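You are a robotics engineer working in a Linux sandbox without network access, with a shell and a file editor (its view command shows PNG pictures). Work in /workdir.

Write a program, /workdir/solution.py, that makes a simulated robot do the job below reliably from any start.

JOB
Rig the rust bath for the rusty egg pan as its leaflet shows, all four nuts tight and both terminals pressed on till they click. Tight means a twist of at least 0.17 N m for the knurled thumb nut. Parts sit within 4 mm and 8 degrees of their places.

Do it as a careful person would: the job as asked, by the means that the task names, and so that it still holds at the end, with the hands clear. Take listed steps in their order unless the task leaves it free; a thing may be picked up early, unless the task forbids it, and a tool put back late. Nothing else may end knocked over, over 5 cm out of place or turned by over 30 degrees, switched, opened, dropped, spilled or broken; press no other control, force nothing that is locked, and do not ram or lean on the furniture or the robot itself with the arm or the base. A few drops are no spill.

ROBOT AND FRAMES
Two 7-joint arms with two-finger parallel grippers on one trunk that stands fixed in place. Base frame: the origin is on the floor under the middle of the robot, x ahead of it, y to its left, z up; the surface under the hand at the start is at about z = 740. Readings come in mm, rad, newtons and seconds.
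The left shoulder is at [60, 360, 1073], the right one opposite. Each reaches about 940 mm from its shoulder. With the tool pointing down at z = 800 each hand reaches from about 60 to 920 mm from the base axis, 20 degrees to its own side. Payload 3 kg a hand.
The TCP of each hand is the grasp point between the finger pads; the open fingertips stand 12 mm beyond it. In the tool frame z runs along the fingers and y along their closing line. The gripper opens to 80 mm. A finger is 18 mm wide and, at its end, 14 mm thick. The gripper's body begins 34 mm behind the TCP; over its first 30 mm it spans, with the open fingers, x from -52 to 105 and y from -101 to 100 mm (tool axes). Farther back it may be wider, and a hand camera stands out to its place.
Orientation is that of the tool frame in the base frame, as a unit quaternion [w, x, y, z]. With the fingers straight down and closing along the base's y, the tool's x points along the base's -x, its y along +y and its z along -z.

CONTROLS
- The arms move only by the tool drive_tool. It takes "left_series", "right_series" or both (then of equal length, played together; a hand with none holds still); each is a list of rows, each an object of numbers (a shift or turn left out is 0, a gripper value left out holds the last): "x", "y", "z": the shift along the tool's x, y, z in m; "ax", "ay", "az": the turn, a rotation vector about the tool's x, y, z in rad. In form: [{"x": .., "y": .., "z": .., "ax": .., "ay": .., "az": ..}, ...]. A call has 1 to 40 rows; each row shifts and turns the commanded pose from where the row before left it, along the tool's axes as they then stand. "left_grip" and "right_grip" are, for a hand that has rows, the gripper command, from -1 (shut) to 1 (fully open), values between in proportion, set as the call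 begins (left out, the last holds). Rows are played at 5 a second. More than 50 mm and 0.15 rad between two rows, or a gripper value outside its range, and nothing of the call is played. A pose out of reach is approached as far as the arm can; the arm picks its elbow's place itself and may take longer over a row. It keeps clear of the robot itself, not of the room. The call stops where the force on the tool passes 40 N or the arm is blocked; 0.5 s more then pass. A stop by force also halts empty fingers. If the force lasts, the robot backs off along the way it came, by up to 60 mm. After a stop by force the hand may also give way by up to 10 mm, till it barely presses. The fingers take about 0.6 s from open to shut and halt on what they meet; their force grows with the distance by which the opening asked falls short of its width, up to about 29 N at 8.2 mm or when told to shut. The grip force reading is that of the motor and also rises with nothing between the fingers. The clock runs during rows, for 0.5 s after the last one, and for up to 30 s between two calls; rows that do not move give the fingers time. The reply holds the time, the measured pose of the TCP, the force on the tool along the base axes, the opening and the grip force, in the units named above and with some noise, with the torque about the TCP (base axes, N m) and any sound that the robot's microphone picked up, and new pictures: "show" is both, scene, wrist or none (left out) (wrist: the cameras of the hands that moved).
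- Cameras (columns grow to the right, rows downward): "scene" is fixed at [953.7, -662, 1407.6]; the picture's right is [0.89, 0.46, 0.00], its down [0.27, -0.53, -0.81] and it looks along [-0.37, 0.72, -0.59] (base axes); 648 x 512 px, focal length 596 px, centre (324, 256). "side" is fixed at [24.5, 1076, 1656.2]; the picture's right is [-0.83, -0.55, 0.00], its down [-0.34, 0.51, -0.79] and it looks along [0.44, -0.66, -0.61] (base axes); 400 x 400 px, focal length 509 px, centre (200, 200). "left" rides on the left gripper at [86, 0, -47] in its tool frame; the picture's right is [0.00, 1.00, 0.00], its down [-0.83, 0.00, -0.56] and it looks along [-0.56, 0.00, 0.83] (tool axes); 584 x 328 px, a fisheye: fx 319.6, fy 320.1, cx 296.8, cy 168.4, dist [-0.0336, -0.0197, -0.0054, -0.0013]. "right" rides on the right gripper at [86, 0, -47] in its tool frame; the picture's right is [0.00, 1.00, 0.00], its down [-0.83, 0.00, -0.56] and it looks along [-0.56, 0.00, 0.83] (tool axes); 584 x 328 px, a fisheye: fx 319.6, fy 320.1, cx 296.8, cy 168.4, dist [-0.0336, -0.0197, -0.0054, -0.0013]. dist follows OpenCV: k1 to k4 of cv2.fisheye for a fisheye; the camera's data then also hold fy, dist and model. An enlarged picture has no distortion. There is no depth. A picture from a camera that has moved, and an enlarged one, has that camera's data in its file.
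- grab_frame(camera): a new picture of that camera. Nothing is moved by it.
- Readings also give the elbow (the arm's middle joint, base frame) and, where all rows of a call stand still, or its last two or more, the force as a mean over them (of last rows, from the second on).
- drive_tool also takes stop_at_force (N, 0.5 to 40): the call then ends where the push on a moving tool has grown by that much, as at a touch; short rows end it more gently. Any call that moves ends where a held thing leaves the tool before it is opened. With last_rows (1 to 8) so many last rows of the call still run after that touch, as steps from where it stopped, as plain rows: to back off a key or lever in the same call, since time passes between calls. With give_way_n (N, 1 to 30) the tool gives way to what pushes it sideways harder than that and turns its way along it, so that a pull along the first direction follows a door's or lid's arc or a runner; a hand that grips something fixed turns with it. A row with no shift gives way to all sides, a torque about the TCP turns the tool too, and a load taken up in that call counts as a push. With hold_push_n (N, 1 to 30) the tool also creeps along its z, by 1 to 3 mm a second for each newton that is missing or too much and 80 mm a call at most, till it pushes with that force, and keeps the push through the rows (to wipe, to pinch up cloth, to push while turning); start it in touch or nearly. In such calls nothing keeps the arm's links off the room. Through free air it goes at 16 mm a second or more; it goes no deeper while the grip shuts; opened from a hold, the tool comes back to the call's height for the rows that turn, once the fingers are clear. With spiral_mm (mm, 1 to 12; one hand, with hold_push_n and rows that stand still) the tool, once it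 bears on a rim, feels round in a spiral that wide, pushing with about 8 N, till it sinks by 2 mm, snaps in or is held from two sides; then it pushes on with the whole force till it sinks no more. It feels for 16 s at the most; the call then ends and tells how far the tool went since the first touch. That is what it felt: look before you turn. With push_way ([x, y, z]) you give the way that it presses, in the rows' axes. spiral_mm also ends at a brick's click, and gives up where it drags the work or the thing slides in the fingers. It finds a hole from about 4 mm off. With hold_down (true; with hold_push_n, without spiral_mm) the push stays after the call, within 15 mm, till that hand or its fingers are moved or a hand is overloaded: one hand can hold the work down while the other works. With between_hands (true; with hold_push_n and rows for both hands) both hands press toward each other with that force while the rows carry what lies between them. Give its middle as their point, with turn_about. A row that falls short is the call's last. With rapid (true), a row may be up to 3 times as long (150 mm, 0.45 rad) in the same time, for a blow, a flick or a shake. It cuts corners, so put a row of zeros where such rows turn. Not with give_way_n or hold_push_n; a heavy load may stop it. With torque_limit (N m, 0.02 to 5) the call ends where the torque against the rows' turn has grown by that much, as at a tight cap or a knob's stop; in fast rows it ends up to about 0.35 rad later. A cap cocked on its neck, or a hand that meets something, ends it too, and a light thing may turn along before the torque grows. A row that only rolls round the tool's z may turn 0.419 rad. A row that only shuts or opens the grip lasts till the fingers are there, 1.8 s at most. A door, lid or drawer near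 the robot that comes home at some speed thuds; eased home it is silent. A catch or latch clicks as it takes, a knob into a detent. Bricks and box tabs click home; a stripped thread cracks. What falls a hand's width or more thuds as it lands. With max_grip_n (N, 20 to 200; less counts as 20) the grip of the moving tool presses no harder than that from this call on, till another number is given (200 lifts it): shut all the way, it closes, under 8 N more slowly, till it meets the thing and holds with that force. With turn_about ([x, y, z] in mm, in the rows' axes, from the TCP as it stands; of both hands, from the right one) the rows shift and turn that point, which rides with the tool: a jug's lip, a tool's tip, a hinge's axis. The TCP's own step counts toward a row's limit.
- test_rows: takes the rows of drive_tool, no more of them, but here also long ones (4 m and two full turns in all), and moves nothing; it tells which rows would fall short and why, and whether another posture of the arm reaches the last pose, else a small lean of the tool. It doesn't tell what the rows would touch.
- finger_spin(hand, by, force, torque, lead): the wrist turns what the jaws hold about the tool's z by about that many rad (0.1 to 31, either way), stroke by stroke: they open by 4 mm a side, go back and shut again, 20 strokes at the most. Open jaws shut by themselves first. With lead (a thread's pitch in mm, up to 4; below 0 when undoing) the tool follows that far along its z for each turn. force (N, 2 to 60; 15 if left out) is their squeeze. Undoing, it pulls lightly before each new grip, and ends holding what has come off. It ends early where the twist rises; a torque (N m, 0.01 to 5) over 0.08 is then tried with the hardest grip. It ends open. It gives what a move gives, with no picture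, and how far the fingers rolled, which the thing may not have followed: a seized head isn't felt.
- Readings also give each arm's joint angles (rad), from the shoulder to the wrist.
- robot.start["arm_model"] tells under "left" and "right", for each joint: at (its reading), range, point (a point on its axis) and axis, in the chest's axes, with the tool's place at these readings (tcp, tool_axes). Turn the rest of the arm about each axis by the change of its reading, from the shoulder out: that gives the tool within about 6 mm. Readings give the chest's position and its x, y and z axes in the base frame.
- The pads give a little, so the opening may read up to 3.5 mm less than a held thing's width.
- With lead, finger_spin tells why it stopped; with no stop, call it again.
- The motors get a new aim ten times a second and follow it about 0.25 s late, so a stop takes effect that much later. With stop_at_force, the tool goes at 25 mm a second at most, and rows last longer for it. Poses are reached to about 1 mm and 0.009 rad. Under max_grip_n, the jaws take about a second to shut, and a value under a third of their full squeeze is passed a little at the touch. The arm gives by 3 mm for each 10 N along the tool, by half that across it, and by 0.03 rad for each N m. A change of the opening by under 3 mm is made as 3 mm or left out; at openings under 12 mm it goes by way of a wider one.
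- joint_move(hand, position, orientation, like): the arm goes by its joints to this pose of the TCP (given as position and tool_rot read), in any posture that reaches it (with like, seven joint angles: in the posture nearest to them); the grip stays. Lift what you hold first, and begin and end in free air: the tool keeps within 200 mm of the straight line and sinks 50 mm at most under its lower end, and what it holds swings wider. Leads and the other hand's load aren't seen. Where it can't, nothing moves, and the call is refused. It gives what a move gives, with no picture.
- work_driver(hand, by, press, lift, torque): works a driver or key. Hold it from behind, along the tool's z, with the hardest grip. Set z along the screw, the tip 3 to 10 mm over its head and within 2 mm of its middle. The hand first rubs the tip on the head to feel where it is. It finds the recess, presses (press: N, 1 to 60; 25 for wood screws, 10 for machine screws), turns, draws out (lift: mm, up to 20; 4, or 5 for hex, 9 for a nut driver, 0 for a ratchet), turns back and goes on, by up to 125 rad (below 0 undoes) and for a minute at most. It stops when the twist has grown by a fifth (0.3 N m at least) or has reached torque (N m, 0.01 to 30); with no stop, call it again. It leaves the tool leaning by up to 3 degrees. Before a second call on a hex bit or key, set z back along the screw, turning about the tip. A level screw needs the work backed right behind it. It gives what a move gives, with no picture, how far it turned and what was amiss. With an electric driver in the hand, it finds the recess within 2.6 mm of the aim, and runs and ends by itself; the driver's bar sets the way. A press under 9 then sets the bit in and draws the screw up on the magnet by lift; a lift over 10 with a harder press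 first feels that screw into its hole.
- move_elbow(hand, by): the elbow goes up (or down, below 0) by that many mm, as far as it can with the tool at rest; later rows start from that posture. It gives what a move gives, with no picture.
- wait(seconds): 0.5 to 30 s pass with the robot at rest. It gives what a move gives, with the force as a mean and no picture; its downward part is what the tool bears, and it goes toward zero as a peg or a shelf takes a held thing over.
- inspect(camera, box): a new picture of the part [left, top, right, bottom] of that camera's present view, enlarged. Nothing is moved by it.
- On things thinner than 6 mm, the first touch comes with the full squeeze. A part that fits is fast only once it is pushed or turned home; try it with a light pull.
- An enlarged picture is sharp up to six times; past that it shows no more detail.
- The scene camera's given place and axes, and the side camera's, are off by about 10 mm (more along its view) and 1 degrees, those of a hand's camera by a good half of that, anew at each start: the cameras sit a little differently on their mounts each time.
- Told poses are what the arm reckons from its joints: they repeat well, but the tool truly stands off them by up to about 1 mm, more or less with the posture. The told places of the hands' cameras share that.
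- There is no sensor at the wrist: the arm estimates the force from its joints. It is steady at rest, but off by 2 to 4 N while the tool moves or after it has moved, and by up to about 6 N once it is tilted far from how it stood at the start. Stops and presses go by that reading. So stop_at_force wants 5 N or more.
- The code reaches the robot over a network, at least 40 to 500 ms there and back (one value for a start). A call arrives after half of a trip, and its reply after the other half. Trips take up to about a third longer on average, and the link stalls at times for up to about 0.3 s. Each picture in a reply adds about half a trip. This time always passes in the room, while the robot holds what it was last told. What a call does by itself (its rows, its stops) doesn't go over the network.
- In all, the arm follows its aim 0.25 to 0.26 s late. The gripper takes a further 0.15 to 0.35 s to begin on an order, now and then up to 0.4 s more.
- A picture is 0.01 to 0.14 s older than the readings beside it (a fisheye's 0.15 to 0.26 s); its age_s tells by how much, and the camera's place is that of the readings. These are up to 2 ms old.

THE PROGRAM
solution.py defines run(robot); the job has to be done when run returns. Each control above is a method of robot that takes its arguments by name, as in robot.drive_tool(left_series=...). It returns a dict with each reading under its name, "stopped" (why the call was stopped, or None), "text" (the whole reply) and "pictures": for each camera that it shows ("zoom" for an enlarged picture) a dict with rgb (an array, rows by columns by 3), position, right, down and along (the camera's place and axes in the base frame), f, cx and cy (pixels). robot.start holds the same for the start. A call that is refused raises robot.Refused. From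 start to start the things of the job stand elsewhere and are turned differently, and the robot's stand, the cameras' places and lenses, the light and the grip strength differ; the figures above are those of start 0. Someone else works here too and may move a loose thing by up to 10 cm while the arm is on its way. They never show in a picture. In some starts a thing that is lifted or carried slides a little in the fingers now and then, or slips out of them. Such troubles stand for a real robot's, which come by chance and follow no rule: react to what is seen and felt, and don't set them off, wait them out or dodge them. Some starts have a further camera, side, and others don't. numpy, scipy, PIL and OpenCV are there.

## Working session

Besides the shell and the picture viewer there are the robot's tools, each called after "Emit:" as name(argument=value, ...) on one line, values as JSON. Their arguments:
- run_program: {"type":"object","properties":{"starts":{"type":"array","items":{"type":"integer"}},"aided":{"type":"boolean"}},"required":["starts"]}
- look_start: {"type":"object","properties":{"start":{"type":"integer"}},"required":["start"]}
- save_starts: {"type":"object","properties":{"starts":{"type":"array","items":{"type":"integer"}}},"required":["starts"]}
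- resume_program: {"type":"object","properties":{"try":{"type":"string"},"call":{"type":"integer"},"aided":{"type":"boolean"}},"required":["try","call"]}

Start 0 reads:
time_s: 0.0
left_position: [543.6, 326.6, 1061.0]
left_tool_rot: [0.0, -0.002, 1.0, -0.001]
left_ft_force: [0.0, 0.0, 0.0]
left_wrist_torque: [0.0, 0.0, 0.0]
left_gripper_width: 80.0
left_finger_force: 0.1
left_joint angles: [-0.01, -0.175, 0.077, 2.297, 0.017, 1.019, 0.058]
left_elbow: [86.0, 353.9, 1398.9]
right_position: [645.5, -228.7, 1042.8]
right_tool_rot: [0.0, 0.0, 1.0, 0.0]
right_ft_force: [0.0, 0.0, 0.0]
right_wrist_torque: [0.0, 0.0, 0.0]
right_gripper_width: 80.0
right_finger_force: 0.1
right_joint angles: [0.143, 0.18, 0.082, 1.911, -0.017, 1.049, 0.232]
right_elbow: [195.1, -334.2, 1369.0]
chest position: [-0.1, 0.2, 1073.0]
chest axes: [[1.0, 0.0004, 0.0], [-0.0004, 1.0, 0.0], [0.0, 0.0, 1.0]]
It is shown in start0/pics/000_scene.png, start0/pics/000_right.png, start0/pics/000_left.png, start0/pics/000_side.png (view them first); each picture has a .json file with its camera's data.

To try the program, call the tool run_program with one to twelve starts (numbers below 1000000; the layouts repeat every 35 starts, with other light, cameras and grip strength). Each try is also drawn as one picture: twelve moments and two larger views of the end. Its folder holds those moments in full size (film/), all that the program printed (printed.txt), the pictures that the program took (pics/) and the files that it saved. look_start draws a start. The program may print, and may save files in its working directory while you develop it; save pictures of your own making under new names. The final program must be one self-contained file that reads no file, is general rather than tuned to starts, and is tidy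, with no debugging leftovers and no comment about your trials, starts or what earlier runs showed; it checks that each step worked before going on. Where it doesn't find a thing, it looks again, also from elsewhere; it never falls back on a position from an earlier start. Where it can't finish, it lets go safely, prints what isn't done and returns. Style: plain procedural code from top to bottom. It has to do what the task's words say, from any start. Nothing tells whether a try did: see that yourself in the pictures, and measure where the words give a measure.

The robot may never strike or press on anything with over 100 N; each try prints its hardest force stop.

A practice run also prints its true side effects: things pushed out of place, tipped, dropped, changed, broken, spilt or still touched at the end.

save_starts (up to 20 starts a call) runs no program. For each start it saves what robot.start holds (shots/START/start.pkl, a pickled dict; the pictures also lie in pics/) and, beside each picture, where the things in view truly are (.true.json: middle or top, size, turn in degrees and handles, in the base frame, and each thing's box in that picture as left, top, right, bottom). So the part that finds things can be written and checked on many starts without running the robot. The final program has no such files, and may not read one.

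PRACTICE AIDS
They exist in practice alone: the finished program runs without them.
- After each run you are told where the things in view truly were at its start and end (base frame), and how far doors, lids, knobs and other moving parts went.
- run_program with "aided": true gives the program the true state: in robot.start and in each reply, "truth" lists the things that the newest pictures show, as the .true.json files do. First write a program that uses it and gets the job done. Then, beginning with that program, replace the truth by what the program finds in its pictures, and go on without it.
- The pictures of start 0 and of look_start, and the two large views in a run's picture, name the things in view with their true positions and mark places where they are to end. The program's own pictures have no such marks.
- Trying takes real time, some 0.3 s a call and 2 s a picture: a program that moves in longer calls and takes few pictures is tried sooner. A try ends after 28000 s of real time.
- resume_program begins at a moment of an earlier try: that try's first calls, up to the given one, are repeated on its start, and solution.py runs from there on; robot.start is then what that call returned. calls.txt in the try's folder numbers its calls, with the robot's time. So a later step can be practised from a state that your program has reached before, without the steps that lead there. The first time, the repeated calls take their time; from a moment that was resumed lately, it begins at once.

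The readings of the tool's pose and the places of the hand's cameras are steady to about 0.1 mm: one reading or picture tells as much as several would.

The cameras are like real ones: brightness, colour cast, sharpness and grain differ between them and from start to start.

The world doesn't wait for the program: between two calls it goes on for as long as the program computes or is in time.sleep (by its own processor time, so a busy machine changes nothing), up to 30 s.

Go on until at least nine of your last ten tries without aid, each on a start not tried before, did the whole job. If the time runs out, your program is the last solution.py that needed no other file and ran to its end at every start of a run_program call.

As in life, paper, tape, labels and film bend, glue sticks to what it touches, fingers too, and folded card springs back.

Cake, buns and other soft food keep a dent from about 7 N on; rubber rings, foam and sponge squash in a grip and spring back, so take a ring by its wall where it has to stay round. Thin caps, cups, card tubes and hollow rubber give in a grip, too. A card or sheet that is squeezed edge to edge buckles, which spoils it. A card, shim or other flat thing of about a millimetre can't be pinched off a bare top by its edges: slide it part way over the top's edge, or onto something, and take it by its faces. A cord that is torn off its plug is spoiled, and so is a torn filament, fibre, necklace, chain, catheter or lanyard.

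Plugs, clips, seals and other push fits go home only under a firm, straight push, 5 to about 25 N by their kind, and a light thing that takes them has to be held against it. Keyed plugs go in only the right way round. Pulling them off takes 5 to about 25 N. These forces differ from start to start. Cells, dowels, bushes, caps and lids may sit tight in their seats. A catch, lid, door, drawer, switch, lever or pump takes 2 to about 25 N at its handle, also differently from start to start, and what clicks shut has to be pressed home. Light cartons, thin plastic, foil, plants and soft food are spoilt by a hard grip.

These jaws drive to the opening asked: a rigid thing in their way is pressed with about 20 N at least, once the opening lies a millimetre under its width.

```bash
cd /workdir; ls -laR . | head -50; cat start0/pics/*.json
```

```text
.:
total 16
drwxr-xr-x  4 agent agent 4096 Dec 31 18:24 .
drwxr-xr-x 22 root  root  4096 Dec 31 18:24 ..
drwxr-xr-x  2 agent agent 4096 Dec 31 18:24 pics
drwxr-xr-x  3 agent agent 4096 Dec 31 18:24 start0

./pics:
total 8
drwxr-xr-x 2 agent agent 4096 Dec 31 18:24 .
drwxr-xr-x 4 agent agent 4096 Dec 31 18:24 ..

./start0:
total 12
drwxr-xr-x 3 agent agent 4096 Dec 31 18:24 .
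drwxr-xr-x 4 agent agent 4096 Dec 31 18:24 ..
drwxr-xr-x 2 agent agent 4096 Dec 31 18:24 pics

./start0/pics:
total 1432
drwxr-xr-x 2 agent agent   4096 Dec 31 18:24 .
drwxr-xr-x 3 agent agent   4096 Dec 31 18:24 ..
-rw-r--r-- 1 agent agent    271 Jan  1  1970 000_left.json
-rw-r--r-- 1 agent agent 305154 Jan  1  1970 000_left.png
-rw-r--r-- 1 agent agent    273 Jan  1  1970 000_right.json
-rw-r--r-- 1 agent agent 312437 Jan  1  1970 000_right.png
-rw-r--r-- 1 agent agent    193 Jan  1  1970 000_scene.json
-rw-r--r-- 1 agent agent 555819 Jan  1  1970 000_scene.png
-rw-r--r-- 1 agent agent    196 Jan  1  1970 000_side.json
-rw-r--r-- 1 agent agent 260259 Jan  1  1970 000_side.png
{"position": [457.8, 327.5, 1107.9], "right": [-0.0041, 1.0, -0.0019], "down": [0.8265, 0.0044, 0.563], "along": [0.563, 0.0008, -0.8265], "f": 319.6, "cx": 296.8, "cy": 168.4, "fy": 320.1, "dist": [-0.0336, -0.0197, -0.0054, -0.0013], "model": "fisheye", "age_s": 0.185}{"position": [559.8, -228.2, 1090.3], "right": [-0.0008, 1.0, 0.0002], "down": [0.8265, 0.0006, 0.5629], "along": [0.5629, 0.0006, -0.8265], "f": 319.6, "cx": 296.8, "cy": 168.4, "fy": 320.1, "dist": [-0.0336, -0.0197, -0.0054, -0.0013], "model": "fisheye", "age_s": 0.203}{"position": [953.7, -662.0, 1407.6], "right": [0.8898, 0.4564, 0.0], "down": [0.27, -0.5265, -0.8062], "along": [-0.3679, 0.7173, -0.5917], "f": 596.2, "cx": 324.0, "cy": 256.0, "age_s": 0.09}{"position": [24.5, 1076.0, 1656.2], "right": [-0.8325, -0.554, 0.0], "down": [-0.3388, 0.5092, -0.7912], "along": [0.4383, -0.6587, -0.6116], "f": 508.6, "cx": 200.0, "cy": 200.0, "age_s": 0.076}
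```

View /workdir/start0/pics/000_scene.png

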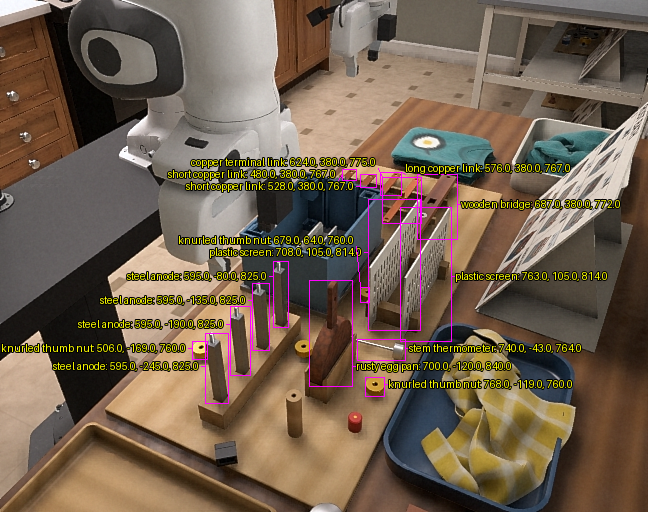

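View /workdir/start0/pics/000_right.png

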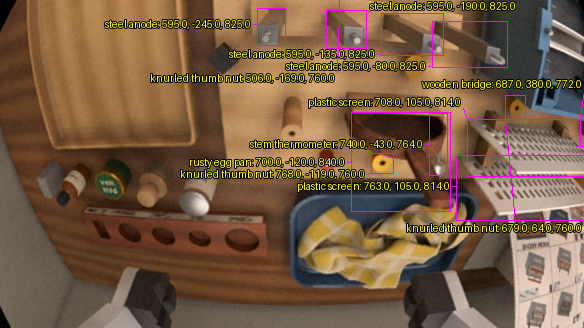

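View /workdir/start0/pics/000_left.png

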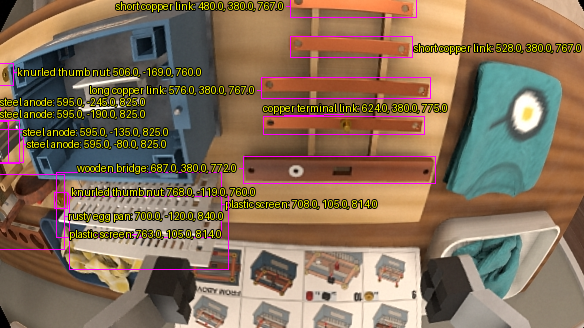

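View /workdir/start0/pics/000_side.png

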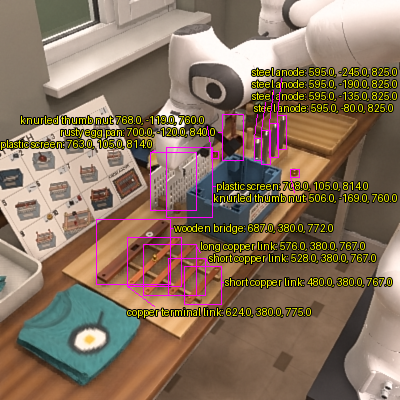

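Emit:
save_starts(starts=[0,1,2,3,4,5,6,7,8,9,10,11,12,13,14,15,16,17,18,19])

```text
shots/0: start.pkl, pics/000_scene.true.json, pics/000_right.true.json, pics/000_left.true.json, pics/000_side.true.json
shots/1: start.pkl, pics/000_scene.true.json, pics/000_right.true.json, pics/000_left.true.json, pics/000_side.true.json
shots/2: start.pkl, pics/000_scene.true.json, pics/000_right.true.json, pics/000_left.true.json, pics/000_side.true.json
shots/3: start.pkl, pics/000_scene.true.json, pics/000_right.true.json, pics/000_left.true.json, pics/000_side.true.json
shots/4: start.pkl, pics/000_scene.true.json, pics/000_right.true.json, pics/000_left.true.json, pics/000_side.true.json
shots/5: start.pkl, pics/000_scene.true.json, pics/000_right.true.json, pics/000_left.true.json, pics/000_side.true.json
shots/6: start.pkl, pics/000_scene.true.json, pics/000_right.true.json, pics/000_left.true.json, pics/000_side.true.json
shots/7: start.pkl, pics/000_scene.true.json, pics/000_right.true.json, pics/000_left.true.json, pics/000_side.true.json
shots/8: start.pkl, pics/000_scene.true.json, pics/000_right.true.json, pics/000_left.true.json, pics/000_side.true.json
shots/9: start.pkl, pics/000_scene.true.json, pics/000_right.true.json, pics/000_left.true.json, pics/000_side.true.json
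shots/10: start.pkl, pics/000_scene.true.json, pics/000_right.true.json, pics/000_left.true.json, pics/000_side.true.json
shots/11: start.pkl, pics/000_scene.true.json, pics/000_right.true.json, pics/000_left.true.json, pics/000_side.true.json
shots/12: start.pkl, pics/000_scene.true.json, pics/000_right.true.json, pics/000_left.true.json, pics/000_side.true.json
shots/13: start.pkl, pics/000_scene.true.json, pics/000_right.true.json, pics/000_left.true.json, pics/000_side.true.json
shots/14: start.pkl, pics/000_scene.true.json, pics/000_right.true.json, pics/000_left.true.json, pics/000_side.true.json
shots/15: start.pkl, pics/000_scene.true.json, pics/000_right.true.json, pics/000_left.true.json, pics/000_side.true.json
shots/16: start.pkl, pics/000_scene.true.json, pics/000_right.true.json, pics/000_left.true.json, pics/000_side.true.json
shots/17: start.pkl, pics/000_scene.true.json, pics/000_right.true.json, pics/000_left.true.json, pics/000_side.true.json
shots/18: start.pkl, pics/000_scene.true.json, pics/000_right.true.json, pics/000_left.true.json, pics/000_side.true.json
shots/19: start.pkl, pics/000_scene.true.json, pics/000_right.true.json, pics/000_left.true.json, pics/000_side.true.json
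```

```bash
cd /workdir; ls -R shots | head -40; nproc; free -g; python3 -c "import cv2, scipy, numpy; print(cv2.__version__, scipy.__version__, numpy.__version__)"; python3 --version; pip list 2>/dev/null
```

```text
shots:
0
1
10
11
12
13
14
15
16
17
18
19
2
3
4
5
6
7
8
9

shots/0:
pics
start.pkl

shots/0/pics:
000_left.json
000_left.png
000_left.true.json
000_right.json
000_right.png
000_right.true.json
000_scene.json
000_scene.png
000_scene.true.json
000_side.json
000_side.png
000_side.true.json

2
               total        used        free      shared  buff/cache   available
Mem:               3           0           3           0           0           3
Swap:              0           0           0
4.12.0 1.16.1 2.3.5
Python 3.13.15
```

```bash
cd /workdir; cat shots/0/pics/000_scene.true.json; echo; python3 -c "
import pickle
d=pickle.load(open('shots/0/start.pkl','rb'))
for k,v in d.items():
    if k=='pictures':
        for c,p in v.items(): print(c,{a:(b.shape if hasattr(b,'shape') and a=='rgb' else b) for a,b in p.items()})
    else: print(k,v)
"
```

```text
{"time_s": 0.0, "things": [{"name": "plastic screen", "centre": [708.0, 105.0, 814.0], "size": [220.0, 3.0, 124.0], "yaw": -90.0, "tilt": 1, "foot_top_z": [752.0, 876.0], "box": [368, 199, 420, 330]}, {"name": "plastic screen", "centre": [763.0, 105.0, 814.0], "size": [220.0, 3.0, 124.0], "yaw": -90.0, "tilt": 1, "foot_top_z": [752.0, 876.0], "box": [400, 207, 451, 341]}, {"name": "steel anode", "centre": [595.0, -80.0, 825.0], "size": [14.0, 14.0, 147.0], "yaw": -90.0, "tilt": 0, "foot_top_z": [752.0, 898.0], "box": [273, 261, 288, 327]}, {"name": "steel anode", "centre": [595.0, -135.0, 825.0], "size": [14.0, 14.0, 147.0], "yaw": -90.0, "tilt": 0, "foot_top_z": [752.0, 898.0], "box": [252, 283, 269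, 350]}, {"name": "steel anode", "centre": [595.0, -190.0, 825.0], "size": [14.0, 14.0, 147.0], "yaw": -90.0, "tilt": 0, "foot_top_z": [752.0, 898.0], "box": [230, 306, 250, 375]}, {"name": "steel anode", "centre": [595.0, -245.0, 825.0], "size": [14.0, 14.0, 147.0], "yaw": -90.0, "tilt": 0, "foot_top_z": [752.0, 898.0], "box": [205, 333, 228, 403]}, {"name": "rusty egg pan", "centre": [700.0, -120.0, 840.0], "size": [98.0, 20.0, 171.0], "yaw": -90.0, "tilt": 0, "foot_top_z": [755.0, 926.0], "box": [309, 280, 352, 386]}, {"name": "wooden bridge", "centre": [687.0, 380.0, 772.0], "size": [250.0, 32.0, 12.0], "yaw": -90.0, "tilt": 0, "foot_top_z": [766.0, 778.0], "box": [417, 174, 457, 239]}, {"name": "short copper link", "centre": [480.0, 380.0, 767.0], "size": [134.0, 16.0, 3.0], "yaw": -90.0, "tilt": 0, "foot_top_z": [766.0, 769.0], "box": [342, 169, 356, 180]}, {"name": "short copper link", "centre": [528.0, 380.0, 767.0], "size": [134.0, 16.0, 3.0], "yaw": -90.0, "tilt": 0, "foot_top_z": [766.0, 769.0], "box": [360, 174, 376, 187]}, {"name": "long copper link", "centre": [576.0, 380.0, 767.0], "size": [198.0, 16.0, 3.0], "yaw": -90.0, "tilt": 0, "foot_top_z": [766.0, 769.0], "box": [380, 172, 401, 195]}, {"name": "copper terminal link", "centre": [624.0, 380.0, 775.0], "size": [198.0, 16.0, 18.0], "yaw": -90.0, "tilt": 0, "foot_top_z": [766.0, 784.0], "box": [382, 177, 421, 223]}, {"name": "stem thermometer", "centre": [740.0, -43.0, 764.0], "size": [24.0, 24.0, 81.0], "yaw": 96.0, "tilt": 90, "foot_top_z": [749.0, 778.0], "box": [357, 339, 405, 360]}, {"name": "knurled thumb nut", "centre": [506.0, -169.0, 760.0], "size": [24.0, 24.0, 16.0], "yaw": 155.0, "tilt": 0, "foot_top_z": [752.0, 768.0], "box": [192, 341, 207, 359]}, {"name": "knurled thumb nut", "centre": [679.0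, 64.0, 760.0], "size": [24.0, 24.0, 16.0], "yaw": 8.0, "tilt": 0, "foot_top_z": [752.0, 768.0], "box": [360, 287, 369, 302]}, {"name": "knurled thumb nut", "centre": [768.0, -119.0, 760.0], "size": [24.0, 24.0, 16.0], "yaw": 79.0, "tilt": 0, "foot_top_z": [752.0, 768.0], "box": [365, 377, 384, 396]}]}
stopped None
text time_s: 0.0
left_position: [543.6, 326.6, 1061.0]
left_tool_rot: [0.0, -0.002, 1.0, -0.001]
left_ft_force: [0.0, 0.0, 0.0]
left_wrist_torque: [0.0, 0.0, 0.0]
left_gripper_width: 80.0
left_finger_force: 0.1
left_joint angles: [-0.01, -0.175, 0.077, 2.297, 0.017, 1.019, 0.058]
left_elbow: [86.0, 353.9, 1398.9]
right_position: [645.5, -228.7, 1042.8]
right_tool_rot: [0.0, 0.0, 1.0, 0.0]
right_ft_force: [0.0, 0.0, 0.0]
right_wrist_torque: [0.0, 0.0, 0.0]
right_gripper_width: 80.0
right_finger_force: 0.1
right_joint angles: [0.143, 0.18, 0.082, 1.911, -0.017, 1.049, 0.232]
right_elbow: [195.1, -334.2, 1369.0]
chest position: [-0.1, 0.2, 1073.0]
chest axes: [[1.0, 0.0004, 0.0], [-0.0004, 1.0, 0.0], [0.0, 0.0, 1.0]]
time_s 0.0
left_position [543.6, 326.6, 1061.0]
left_tool_rot [0.0, -0.002, 1.0, -0.001]
left_ft_force [0.0, 0.0, 0.0]
left_wrist_torque [0.0, 0.0, 0.0]
left_gripper_width 80.0
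left_finger_force 0.1
left_joint angles [-0.01, -0.175, 0.077, 2.297, 0.017, 1.019, 0.058]
left_elbow [86.0, 353.9, 1398.9]
right_position [645.5, -228.7, 1042.8]
right_tool_rot [0.0, 0.0, 1.0, 0.0]
right_ft_force [0.0, 0.0, 0.0]
right_wrist_torque [0.0, 0.0, 0.0]
right_gripper_width 80.0
right_finger_force 0.1
right_joint angles [0.143, 0.18, 0.082, 1.911, -0.017, 1.049, 0.232]
right_elbow [195.1, -334.2, 1369.0]
chest position [-0.1, 0.2, 1073.0]
chest axes [[1.0, 0.0004, 0.0], [-0.0004, 1.0, 0.0], [0.0, 0.0, 1.0]]
scene {'position': array([ 953.7, -662. , 1407.6]), 'right': array([0.8898, 0.4564, 0.    ]), 'down': array([ 0.27  , -0.5265, -0.8062]), 'along': array([-0.3679,  0.7173, -0.5917]), 'f': 596.2, 'cx': 324.0, 'cy': 256.0, 'age_s': 0.09, 'rgb': (512, 648, 3)}
right {'position': array([ 559.8, -228.2, 1090.3]), 'right': array([-8.e-04,  1.e+00,  2.e-04]), 'down': array([8.265e-01, 6.000e-04, 5.629e-01]), 'along': array([ 5.629e-01,  6.000e-04, -8.265e-01]), 'f': 319.6, 'cx': 296.8, 'cy': 168.4, 'fy': 320.1, 'dist': array([-0.0336, -0.0197, -0.0054, -0.0013]), 'model': 'fisheye', 'age_s': 0.203, 'rgb': (328, 584, 3)}
left {'position': array([ 457.8,  327.5, 1107.9]), 'right': array([-0.0041,  1.    , -0.0019]), 'down': array([0.8265, 0.0044, 0.563 ]), 'along': array([ 5.630e-01,  8.000e-04, -8.265e-01]), 'f': 319.6, 'cx': 296.8, 'cy': 168.4, 'fy': 320.1, 'dist': array([-0.0336, -0.0197, -0.0054, -0.0013]), 'model': 'fisheye', 'age_s': 0.185, 'rgb': (328, 584, 3)}
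side {'position': array([  24.5, 1076. , 1656.2]), 'right': array([-0.8325, -0.554 ,  0.    ]), 'down': array([-0.3388,  0.5092, -0.7912]), 'along': array([ 0.4383, -0.6587, -0.6116]), 'f': 508.6, 'cx': 200.0, 'cy': 200.0, 'age_s': 0.076, 'rgb': (400, 400, 3)}
arm_model {'left': {'at': [-0.00995, -0.17523, 0.07592, 2.29598, 0.0178, 1.01945, 0.05794], 'range': [[-2.86234, 2.86234], [-1.72788, 1.72788], [-2.86234, 2.86234], [0.10472, 3.03687], [-2.86234, 2.86234], [-0.57596, 3.12414], [-3.64774, 2.07694]], 'point': [[60.0, 360.0, 0.0], [60.0, 360.0, 0.0], [4.9, 359.5, 311.2], [86.0, 354.0, 325.5], [455.7, 331.7, 194.9], [455.7, 331.7, 194.9], [543.7, 326.6, 88.0]], 'axis': [[0.0, 0.0, -1.0], [-0.0099, 1.0, 0.0], [0.1743, 0.0017, -0.9847], [0.0648, 0.9978, 0.0132], [-0.8509, 0.0484, 0.5231], [0.0556, 0.9985, -0.0019], [-0.0008, 0.0019, 1.0]], 'slides': [False, False, False, False, False, False, False], 'tcp': [543.8, 326.4, -12.0], 'tool_axes': [[-1.0, -0.0024, -0.0008], [-0.0024, 1.0, -0.0019], [0.0008, -0.0019, -1.0]]}, 'right': {'at': [0.14259, 0.18012, 0.08203, 1.91183, -0.01693, 1.04964, 0.23265], 'range': [[-2.86234, 2.86234], [-1.72788, 1.72788], [-2.86234, 2.86234], [0.10472, 3.03687], [-2.86234, 2.86234], [-0.57596, 3.12414], [-3.64774, 2.07694]], 'point': [[60.0, -360.0, 0.0], [60.0, -360.0, 0.0], [116.0, -352.0, 310.9], [195.1, -333.8, 296.2], [559.6, -249.2, 176.8], [559.6, -249.2, 176.8], [645.4, -229.0, 69.8]], 'axis': [[0.0, 0.0, 1.0], [-0.1421, 0.9899, 0.0], [0.1773, 0.0255, 0.9838], [-0.2214, 0.9751, 0.0147], [0.8444, 0.1992, -0.4973], [-0.2296, 0.9733, 0.0], [0.0008, 0.0002, -1.0]], 'slides': [False, False, False, False, False, False, False], 'tcp': [645.5, -229.0, -30.2], 'tool_axes': [[-1.0, 0.001, -0.0008], [0.001, 1.0, 0.0002], [0.0008, 0.0002, -1.0]]}}
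```

Emit:
save_starts(starts=[20,21,22,23,24,25,26,27,28,29,30,31,32,33,34,35,36])

```text
shots/20: start.pkl, pics/000_scene.true.json, pics/000_right.true.json, pics/000_left.true.json, pics/000_side.true.json
shots/21: start.pkl, pics/000_scene.true.json, pics/000_right.true.json, pics/000_left.true.json, pics/000_side.true.json
shots/22: start.pkl, pics/000_scene.true.json, pics/000_right.true.json, pics/000_left.true.json, pics/000_side.true.json
shots/23: start.pkl, pics/000_scene.true.json, pics/000_right.true.json, pics/000_left.true.json, pics/000_side.true.json
shots/24: start.pkl, pics/000_scene.true.json, pics/000_right.true.json, pics/000_left.true.json, pics/000_side.true.json
shots/25: start.pkl, pics/000_scene.true.json, pics/000_right.true.json, pics/000_left.true.json, pics/000_side.true.json
shots/26: start.pkl, pics/000_scene.true.json, pics/000_right.true.json, pics/000_left.true.json, pics/000_side.true.json
shots/27: start.pkl, pics/000_scene.true.json, pics/000_right.true.json, pics/000_left.true.json, pics/000_side.true.json
shots/28: start.pkl, pics/000_scene.true.json, pics/000_right.true.json, pics/000_left.true.json, pics/000_side.true.json
shots/29: start.pkl, pics/000_scene.true.json, pics/000_right.true.json, pics/000_left.true.json, pics/000_side.true.json
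shots/30: start.pkl, pics/000_scene.true.json, pics/000_right.true.json, pics/000_left.true.json, pics/000_side.true.json
shots/31: start.pkl, pics/000_scene.true.json, pics/000_right.true.json, pics/000_left.true.json, pics/000_side.true.json
shots/32: start.pkl, pics/000_scene.true.json, pics/000_right.true.json, pics/000_left.true.json, pics/000_side.true.json
shots/33: start.pkl, pics/000_scene.true.json, pics/000_right.true.json, pics/000_left.true.json, pics/000_side.true.json
shots/34: start.pkl, pics/000_scene.true.json, pics/000_right.true.json, pics/000_left.true.json, pics/000_side.true.json
shots/35: start.pkl, pics/000_scene.true.json, pics/000_right.true.json, pics/000_left.true.json, pics/000_side.true.json
shots/36: start.pkl, pics/000_scene.true.json, pics/000_right.true.json, pics/000_left.true.json, pics/000_side.true.json
```

```bash
cd /workdir; mkdir -p tmp; cat > tmp/mont.py <<'E'
import sys, pickle, numpy as np, cv2
def mont(ims, cols, scale=1):
    h=max(i.shape[0] for i in ims); w=max(i.shape[1] for i in ims)
    rows=(len(ims)+cols-1)//cols
    M=np.zeros((rows*h,cols*w,3),np.uint8)
    for k,i in enumerate(ims):
        M[k//cols*h:k//cols*h+i.shape[0],k%cols*w:k%cols*w+i.shape[1]]=i
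    if scale!=1: M=cv2.resize(M,None,fx=scale,fy=scale,interpolation=cv2.INTER_AREA if scale<1 else cv2.INTER_CUBIC)
    return M
if __name__=='__main__':
    for g in range(0,36,6):
        ims=[]
        for s in range(g,g+6):
            i=cv2.imread(f'shots/{s}/pics/000_scene.png'); cv2.putText(i,str(s),(5,25),0,0.9,(0,255,255),2); ims.append(i)
        cv2.imwrite(f'tmp/scene_{g}.png',mont(ims,3))
E
python3 tmp/mont.py
python3 - <<'E'
import json,glob,pickle
for s in range(37):
    T={}
    for f in glob.glob(f'/workdir/shots/{s}/pics/*.true.json'):
        for t in json.load(open(f))['things']:
            T[(t['name'],tuple(t['centre']))]=t
    d=pickle.load(open(f'/workdir/shots/{s}/start.pkl','rb'))
    print('==',s,list(d['pictures']),d['left_position'],d['right_position'],d['chest position'], d['pictures']['scene']['position'])
    if s<6:
      for k in sorted(T): print('   ',k,T[k]['size'],T[k]['yaw'],T[k]['tilt'],T[k]['foot_top_z'], {a:b for a,b in T[k].items() if a not in('name','centre','size','yaw','tilt','foot_top_z','box')})
E
```

```text
== 0 ['scene', 'right', 'left', 'side'] [543.6, 326.6, 1061.0] [645.5, -228.7, 1042.8] [-0.1, 0.2, 1073.0] [ 953.7 -662.  1407.6]
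    ('copper terminal link', (624.0, 380.0, 775.0)) [198.0, 16.0, 18.0] -90.0 0 [766.0, 784.0] {}
    ('knurled thumb nut', (506.0, -169.0, 760.0)) [24.0, 24.0, 16.0] 155.0 0 [752.0, 768.0] {}
    ('knurled thumb nut', (679.0, 64.0, 760.0)) [24.0, 24.0, 16.0] 8.0 0 [752.0, 768.0] {}
    ('knurled thumb nut', (768.0, -119.0, 760.0)) [24.0, 24.0, 16.0] 79.0 0 [752.0, 768.0] {}
    ('long copper link', (576.0, 380.0, 767.0)) [198.0, 16.0, 3.0] -90.0 0 [766.0, 769.0] {}
    ('plastic screen', (708.0, 105.0, 814.0)) [220.0, 3.0, 124.0] -90.0 1 [752.0, 876.0] {}
    ('plastic screen', (763.0, 105.0, 814.0)) [220.0, 3.0, 124.0] -90.0 1 [752.0, 876.0] {}
    ('rusty egg pan', (700.0, -120.0, 840.0)) [98.0, 20.0, 171.0] -90.0 0 [755.0, 926.0] {}
    ('short copper link', (480.0, 380.0, 767.0)) [134.0, 16.0, 3.0] -90.0 0 [766.0, 769.0] {}
    ('short copper link', (528.0, 380.0, 767.0)) [134.0, 16.0, 3.0] -90.0 0 [766.0, 769.0] {}
    ('steel anode', (595.0, -245.0, 825.0)) [14.0, 14.0, 147.0] -90.0 0 [752.0, 898.0] {}
    ('steel anode', (595.0, -190.0, 825.0)) [14.0, 14.0, 147.0] -90.0 0 [752.0, 898.0] {}
    ('steel anode', (595.0, -135.0, 825.0)) [14.0, 14.0, 147.0] -90.0 0 [752.0, 898.0] {}
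    ('steel anode', (595.0, -80.0, 825.0)) [14.0, 14.0, 147.0] -90.0 0 [752.0, 898.0] {}
    ('stem thermometer', (740.0, -43.0, 764.0)) [24.0, 24.0, 81.0] 96.0 90 [749.0, 778.0] {}
    ('wooden bridge', (687.0, 380.0, 772.0)) [250.0, 32.0, 12.0] -90.0 0 [766.0, 778.0] {}
== 1 ['scene', 'right', 'left', 'side'] [476.8, 299.7, 1047.8] [610.3, -206.0, 1043.8] [0.1, -0.1, 1073.0] [ -22.1  771.  1414.8]
    ('copper terminal link', (524.0, 430.0, 775.0)) [198.0, 16.0, 18.0] -90.0 0 [766.0, 784.0] {}
    ('knurled thumb nut', (446.0, -95.0, 760.0)) [24.0, 24.0, 16.0] 76.0 0 [752.0, 768.0] {}
    ('knurled thumb nut', (557.0, -50.0, 760.0)) [24.0, 24.0, 16.0] 157.0 0 [752.0, 768.0] {}
    ('knurled thumb nut', (666.0, -24.0, 760.0)) [24.0, 24.0, 16.0] 169.0 0 [752.0, 768.0] {}
    ('long copper link', (476.0, 430.0, 767.0)) [198.0, 16.0, 3.0] -90.0 0 [766.0, 769.0] {}
    ('plastic screen', (608.0, 155.0, 814.0)) [220.0, 3.0, 124.0] -90.0 1 [752.0, 876.0] {}
    ('plastic screen', (663.0, 155.0, 814.0)) [220.0, 3.0, 124.0] -90.0 1 [752.0, 876.0] {}
    ('rusty egg pan', (600.0, -70.0, 840.0)) [98.0, 20.0, 171.0] -90.0 0 [755.0, 926.0] {}
    ('short copper link', (380.0, 430.0, 767.0)) [134.0, 16.0, 3.0] -90.0 0 [766.0, 769.0] {}
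    ('short copper link', (428.0, 430.0, 767.0)) [134.0, 16.0, 3.0] -90.0 0 [766.0, 769.0] {}
    ('steel anode', (495.0, -195.0, 825.0)) [14.0, 14.0, 147.0] -90.0 0 [752.0, 898.0] {}
    ('steel anode', (495.0, -140.0, 825.0)) [14.0, 14.0, 147.0] -90.0 0 [752.0, 898.0] {}
    ('steel anode', (495.0, -85.0, 825.0)) [14.0, 14.0, 147.0] -90.0 0 [752.0, 898.0] {}
    ('steel anode', (495.0, -30.0, 825.0)) [14.0, 14.0, 147.0] -90.0 0 [752.0, 898.0] {}
    ('stem thermometer', (507.0, -241.0, 764.0)) [24.0, 24.0, 81.0] -105.0 90 [751.0, 777.0] {}
    ('wooden bridge', (587.0, 430.0, 772.0)) [250.0, 32.0, 12.0] -90.0 0 [766.0, 778.0] {}
== 2 ['scene', 'right', 'left', 'side'] [509.7, 223.9, 1089.5] [583.6, -223.9, 1122.1] [-0.0, 0.1, 1072.8] [ 219.8 -580.5 1462.9]
    ('copper terminal link', (574.0, 380.0, 775.0)) [198.0, 16.0, 18.0] -90.0 0 [766.0, 784.0] {}
    ('knurled thumb nut', (511.0, -113.0, 760.0)) [24.0, 24.0, 16.0] 2.0 0 [752.0, 768.0] {}
    ('knurled thumb nut', (601.0, -130.0, 760.0)) [24.0, 24.0, 16.0] -31.0 0 [752.0, 768.0] {}
    ('knurled thumb nut', (651.0, -284.0, 760.0)) [24.0, 24.0, 16.0] 114.0 0 [752.0, 768.0] {}
    ('long copper link', (526.0, 380.0, 767.0)) [198.0, 16.0, 3.0] -90.0 0 [766.0, 769.0] {}
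    ('plastic screen', (658.0, 105.0, 814.0)) [220.0, 3.0, 124.0] -90.0 1 [752.0, 876.0] {}
    ('plastic screen', (713.0, 105.0, 814.0)) [220.0, 3.0, 124.0] -90.0 1 [752.0, 876.0] {}
    ('rusty egg pan', (650.0, -120.0, 840.0)) [98.0, 20.0, 171.0] -90.0 0 [755.0, 926.0] {}
    ('short copper link', (430.0, 380.0, 767.0)) [134.0, 16.0, 3.0] -90.0 0 [766.0, 769.0] {}
    ('short copper link', (478.0, 380.0, 767.0)) [134.0, 16.0, 3.0] -90.0 0 [766.0, 769.0] {}
    ('steel anode', (545.0, -245.0, 825.0)) [14.0, 14.0, 147.0] -90.0 0 [752.0, 898.0] {}
    ('steel anode', (545.0, -190.0, 825.0)) [14.0, 14.0, 147.0] -90.0 0 [752.0, 898.0] {}
    ('steel anode', (545.0, -135.0, 825.0)) [14.0, 14.0, 147.0] -90.0 0 [752.0, 898.0] {}
    ('steel anode', (545.0, -80.0, 825.0)) [14.0, 14.0, 147.0] -90.0 0 [752.0, 898.0] {}
    ('stem thermometer', (696.0, -120.0, 764.0)) [24.0, 24.0, 81.0] 23.0 90 [749.0, 778.0] {}
    ('wooden bridge', (637.0, 380.0, 772.0)) [250.0, 32.0, 12.0] -90.0 0 [766.0, 778.0] {}
== 3 ['scene', 'right', 'left', 'side'] [586.2, 253.5, 1105.8] [648.7, -208.8, 1132.4] [-0.0, -0.1, 1073.2] [ 348.4  915.2 1485.7]
    ('copper terminal link', (574.0, 430.0, 775.0)) [198.0, 16.0, 18.0] -90.0 0 [766.0, 784.0] {}
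    ('knurled thumb nut', (477.0, -185.0, 760.0)) [24.0, 24.0, 16.0] 90.0 0 [752.0, 768.0] {}
    ('knurled thumb nut', (591.0, -114.0, 760.0)) [24.0, 24.0, 16.0] -40.0 0 [752.0, 768.0] {}
    ('knurled thumb nut', (628.0, -185.0, 760.0)) [24.0, 24.0, 16.0] 89.0 0 [752.0, 768.0] {}
    ('long copper link', (526.0, 430.0, 767.0)) [198.0, 16.0, 3.0] -90.0 0 [766.0, 769.0] {}
    ('plastic screen', (658.0, 155.0, 814.0)) [220.0, 3.0, 124.0] -90.0 1 [752.0, 876.0] {}
    ('plastic screen', (713.0, 155.0, 814.0)) [220.0, 3.0, 124.0] -90.0 1 [752.0, 876.0] {}
    ('rusty egg pan', (650.0, -70.0, 840.0)) [98.0, 20.0, 171.0] -90.0 0 [755.0, 926.0] {}
    ('short copper link', (430.0, 430.0, 767.0)) [134.0, 16.0, 3.0] -90.0 0 [766.0, 769.0] {}
    ('short copper link', (478.0, 430.0, 767.0)) [134.0, 16.0, 3.0] -90.0 0 [766.0, 769.0] {}
    ('steel anode', (545.0, -195.0, 825.0)) [14.0, 14.0, 147.0] -90.0 0 [752.0, 898.0] {}
    ('steel anode', (545.0, -140.0, 825.0)) [14.0, 14.0, 147.0] -90.0 0 [752.0, 898.0] {}
    ('steel anode', (545.0, -85.0, 825.0)) [14.0, 14.0, 147.0] -90.0 0 [752.0, 898.0] {}
    ('steel anode', (545.0, -30.0, 825.0)) [14.0, 14.0, 147.0] -90.0 0 [752.0, 898.0] {}
    ('stem thermometer', (719.0, -240.0, 764.0)) [24.0, 24.0, 81.0] 99.0 90 [749.0, 778.0] {}
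    ('wooden bridge', (637.0, 430.0, 772.0)) [250.0, 32.0, 12.0] -90.0 0 [766.0, 778.0] {}
== 4 ['scene', 'right', 'left', 'side'] [601.4, 157.6, 1121.1] [530.3, -321.5, 1110.7] [-0.1, -0.1, 1072.9] [ 377.8  695.  1626.8]
    ('copper terminal link', (524.0, 330.0, 775.0)) [198.0, 16.0, 18.0] -90.0 0 [766.0, 784.0] {}
    ('knurled thumb nut', (405.0, -360.0, 760.0)) [24.0, 24.0, 16.0] 73.0 0 [752.0, 768.0] {}
    ('knurled thumb nut', (429.0, -199.0, 760.0)) [24.0, 24.0, 16.0] -156.0 0 [752.0, 768.0] {}
    ('knurled thumb nut', (536.0, -103.0, 760.0)) [24.0, 24.0, 16.0] -104.0 0 [752.0, 768.0] {}
    ('long copper link', (476.0, 330.0, 767.0)) [198.0, 16.0, 3.0] -90.0 0 [766.0, 769.0] {}
    ('plastic screen', (608.0, 55.0, 814.0)) [220.0, 3.0, 124.0] -90.0 1 [752.0, 876.0] {}
    ('plastic screen', (663.0, 55.0, 814.0)) [220.0, 3.0, 124.0] -90.0 1 [752.0, 876.0] {}
    ('rusty egg pan', (600.0, -170.0, 840.0)) [98.0, 20.0, 171.0] -90.0 0 [755.0, 926.0] {}
    ('short copper link', (380.0, 330.0, 767.0)) [134.0, 16.0, 3.0] -90.0 0 [766.0, 769.0] {}
    ('short copper link', (428.0, 330.0, 767.0)) [134.0, 16.0, 3.0] -90.0 0 [766.0, 769.0] {}
    ('steel anode', (495.0, -295.0, 825.0)) [14.0, 14.0, 147.0] -90.0 0 [752.0, 898.0] {}
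    ('steel anode', (495.0, -240.0, 825.0)) [14.0, 14.0, 147.0] -90.0 0 [752.0, 898.0] {}
    ('steel anode', (495.0, -185.0, 825.0)) [14.0, 14.0, 147.0] -90.0 0 [752.0, 898.0] {}
    ('steel anode', (495.0, -130.0, 825.0)) [14.0, 14.0, 147.0] -90.0 0 [752.0, 898.0] {}
    ('stem thermometer', (653.0, -305.0, 764.0)) [24.0, 24.0, 81.0] -43.0 90 [749.0, 778.0] {}
    ('wooden bridge', (587.0, 330.0, 772.0)) [250.0, 32.0, 12.0] -90.0 0 [766.0, 778.0] {}
== 5 ['scene', 'right', 'left', 'side'] [491.0, 223.5, 1065.2] [501.3, -175.4, 1093.6] [0.1, -0.1, 1073.1] [ -68.9  650.1 1483.5]
    ('copper terminal link', (574.0, 430.0, 775.0)) [198.0, 16.0, 18.0] -90.0 0 [766.0, 784.0] {}
    ('knurled thumb nut', (406.0, -126.0, 760.0)) [24.0, 24.0, 16.0] -29.0 0 [752.0, 768.0] {}
    ('knurled thumb nut', (443.0, -278.0, 752.0)) [24.0, 24.0, 16.0] 0.0 90 [735.0, 769.0] {}
    ('knurled thumb nut', (543.0, -235.0, 760.0)) [24.0, 24.0, 16.0] -51.0 0 [752.0, 768.0] {}
    ('long copper link', (526.0, 430.0, 767.0)) [198.0, 16.0, 3.0] -90.0 0 [766.0, 769.0] {}
    ('plastic screen', (658.0, 155.0, 814.0)) [220.0, 3.0, 124.0] -90.0 1 [752.0, 876.0] {}
    ('plastic screen', (713.0, 155.0, 814.0)) [220.0, 3.0, 124.0] -90.0 1 [752.0, 876.0] {}
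    ('rusty egg pan', (650.0, -70.0, 840.0)) [98.0, 20.0, 171.0] -90.0 0 [755.0, 926.0] {}
    ('short copper link', (430.0, 430.0, 767.0)) [134.0, 16.0, 3.0] -90.0 0 [766.0, 769.0] {}
    ('short copper link', (478.0, 430.0, 767.0)) [134.0, 16.0, 3.0] -90.0 0 [766.0, 769.0] {}
    ('steel anode', (545.0, -195.0, 825.0)) [14.0, 14.0, 147.0] -90.0 0 [752.0, 898.0] {}
    ('steel anode', (545.0, -140.0, 825.0)) [14.0, 14.0, 147.0] -90.0 0 [752.0, 898.0] {}
    ('steel anode', (545.0, -85.0, 825.0)) [14.0, 14.0, 147.0] -90.0 0 [752.0, 898.0] {}
    ('steel anode', (545.0, -30.0, 825.0)) [14.0, 14.0, 147.0] -90.0 0 [752.0, 898.0] {}
    ('stem thermometer', (721.0, -98.0, 764.0)) [24.0, 24.0, 81.0] 41.0 90 [749.0, 778.0] {}
    ('wooden bridge', (637.0, 430.0, 772.0)) [250.0, 32.0, 12.0] -90.0 0 [766.0, 778.0] {}
== 6 ['scene', 'right', 'left', 'side'] [506.7, 250.0, 1099.2] [621.7, -202.6, 1123.5] [-0.1, -0.0, 1073.1] [ 213.9  757.9 1585.8]
== 7 ['scene', 'right', 'left', 'side'] [498.1, 233.8, 1029.9] [623.7, -296.0, 1118.7] [0.1, 0.0, 1072.9] [  10.6  981.5 1831.8]
== 8 ['scene', 'right', 'left', 'side'] [334.2, 42.3, 1121.8] [543.4, -332.6, 1065.1] [0.0, -0.1, 1072.9] [ 300.2  496.4 1722.3]
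== 9 ['scene', 'right', 'left', 'side'] [495.8, 226.4, 1092.2] [620.5, -297.8, 1065.4] [-0.2, -0.1, 1073.0] [1003.8   73.2 1676. ]
== 10 ['scene', 'right', 'left', 'side'] [576.3, 153.4, 1042.4] [532.8, -338.5, 1027.5] [0.0, 0.1, 1072.8] [ 959.4 -438.5 1663.8]
== 11 ['scene', 'right', 'left', 'side'] [562.5, 229.5, 1062.6] [506.1, -291.5, 1122.4] [-0.1, 0.0, 1073.0] [ 875.8 -468.9 1634.2]
== 12 ['scene', 'right', 'left', 'side'] [511.8, 258.5, 1059.3] [559.4, -180.2, 1044.1] [0.1, -0.0, 1073.0] [ 980.6 -455.4 1503.4]
== 13 ['scene', 'right', 'left', 'side'] [675.1, 150.5, 1041.4] [532.1, -317.6, 1060.8] [-0.2, 0.0, 1072.9] [ 270.2  653.4 1537.6]
== 14 ['scene', 'right', 'left', 'side'] [529.5, 194.7, 1033.3] [569.8, -332.8, 1104.3] [0.1, -0.1, 1073.1] [ 143.7 -656.6 1456.8]
== 15 ['scene', 'right', 'left', 'side'] [527.4, 238.6, 1080.5] [517.9, -133.1, 1114.8] [0.0, 0.1, 1073.1] [ -76.9  780.3 1450.4]
== 16 ['scene', 'right', 'left', 'side'] [506.9, 186.6, 1101.1] [599.9, -216.0, 1095.9] [0.0, 0.0, 1073.0] [ 218.6 1028.  1784.3]
== 17 ['scene', 'right', 'left', 'side'] [604.8, 185.9, 1080.2] [616.1, -289.3, 1075.0] [-0.2, -0.1, 1072.8] [ 315.9  772.2 1512.7]
== 18 ['scene', 'right', 'left', 'side'] [514.7, 151.6, 1034.7] [483.7, -266.0, 1070.5] [-0.1, -0.1, 1072.9] [ 807.1 -551.8 1587.1]
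== 19 ['scene', 'right', 'left', 'side'] [551.3, 203.5, 1062.9] [570.5, -213.0, 1094.3] [-0.1, -0.1, 1073.0] [ 343.6 -622.7 1617. ]
== 20 ['scene', 'right', 'left', 'side'] [486.9, 212.6, 1078.1] [563.1, -244.2, 1087.4] [0.1, 0.1, 1073.0] [  56.2  702.3 1525.1]
== 21 ['scene', 'right', 'left', 'side'] [491.2, 210.2, 1128.6] [648.4, -229.0, 1124.7] [0.1, -0.0, 1073.0] [-204.5  872.4 1646.7]
== 22 ['scene', 'right', 'left', 'side'] [514.0, 354.4, 1034.1] [533.3, -161.7, 1101.6] [-0.1, -0.0, 1073.1] [1070.6  169.3 1695.3]
== 23 ['scene', 'right', 'left', 'side'] [564.2, 266.5, 1029.5] [545.5, -180.6, 1117.5] [0.1, -0.0, 1072.9] [ -25.1  720.1 1451.5]
== 24 ['scene', 'right', 'left', 'side'] [583.2, 200.2, 1129.4] [496.4, -263.1, 1103.4] [0.1, 0.1, 1073.1] [  27.7 1010.3 1578.7]
== 25 ['scene', 'right', 'left', 'side'] [514.1, 233.3, 1114.2] [463.1, -249.1, 1090.6] [-0.2, 0.1, 1073.1] [ 263.8  858.3 1492.6]
== 26 ['scene', 'right', 'left', 'side'] [570.0, 113.4, 1112.5] [472.8, -281.1, 1076.4] [-0.1, -0.0, 1073.0] [ 852.8 -445.8 1596.1]
== 27 ['scene', 'right', 'left', 'side'] [595.2, 273.8, 1068.6] [585.0, -254.5, 1113.9] [-0.0, -0.1, 1073.1] [ 878.2  682.7 2010.4]
== 28 ['scene', 'right', 'left', 'side'] [622.4, 208.9, 1026.8] [525.8, -291.0, 1049.1] [-0.1, -0.1, 1073.0] [ 128.3  761.8 1515. ]
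== 29 ['scene', 'right', 'left', 'side'] [524.1, 191.8, 1089.4] [580.2, -368.2, 1036.2] [0.1, 0.0, 1072.9] [ 162.8  736.2 1497.8]
== 30 ['scene', 'right', 'left', 'side'] [458.6, 297.0, 1043.0] [614.4, -107.3, 1069.9] [-0.0, 0.1, 1072.9] [ 857.5 -381.6 1632.6]
== 31 ['scene', 'right', 'left', 'side'] [491.0, 173.8, 1043.0] [526.1, -328.0, 1124.6] [0.0, -0.0, 1073.0] [ 119.  -644.4 1479.1]
== 32 ['scene', 'right', 'left', 'side'] [486.0, 194.4, 1127.5] [589.3, -213.2, 1050.2] [0.1, -0.1, 1073.1] [ 691.5  756.8 1561.9]
== 33 ['scene', 'right', 'left', 'side'] [495.5, 381.5, 1123.7] [407.5, -48.9, 1102.0] [0.2, 0.1, 1073.1] [ 333.8  981.9 1420.3]
== 34 ['scene', 'right', 'left', 'side'] [530.2, 142.5, 1039.9] [464.0, -256.2, 1114.3] [0.1, 0.1, 1073.1] [ 298.2 -693.1 1444.5]
== 35 ['scene', 'right', 'left', 'side'] [559.5, 293.5, 1061.4] [583.6, -229.0, 1049.8] [0.0, 0.1, 1073.1] [ 956.5 -550.1 2030.1]
== 36 ['scene', 'right', 'left', 'side'] [456.4, 272.7, 1063.2] [476.3, -208.4, 1086.6] [-0.1, 0.0, 1073.1] [ 872.4 -519.2 1941.6]
```

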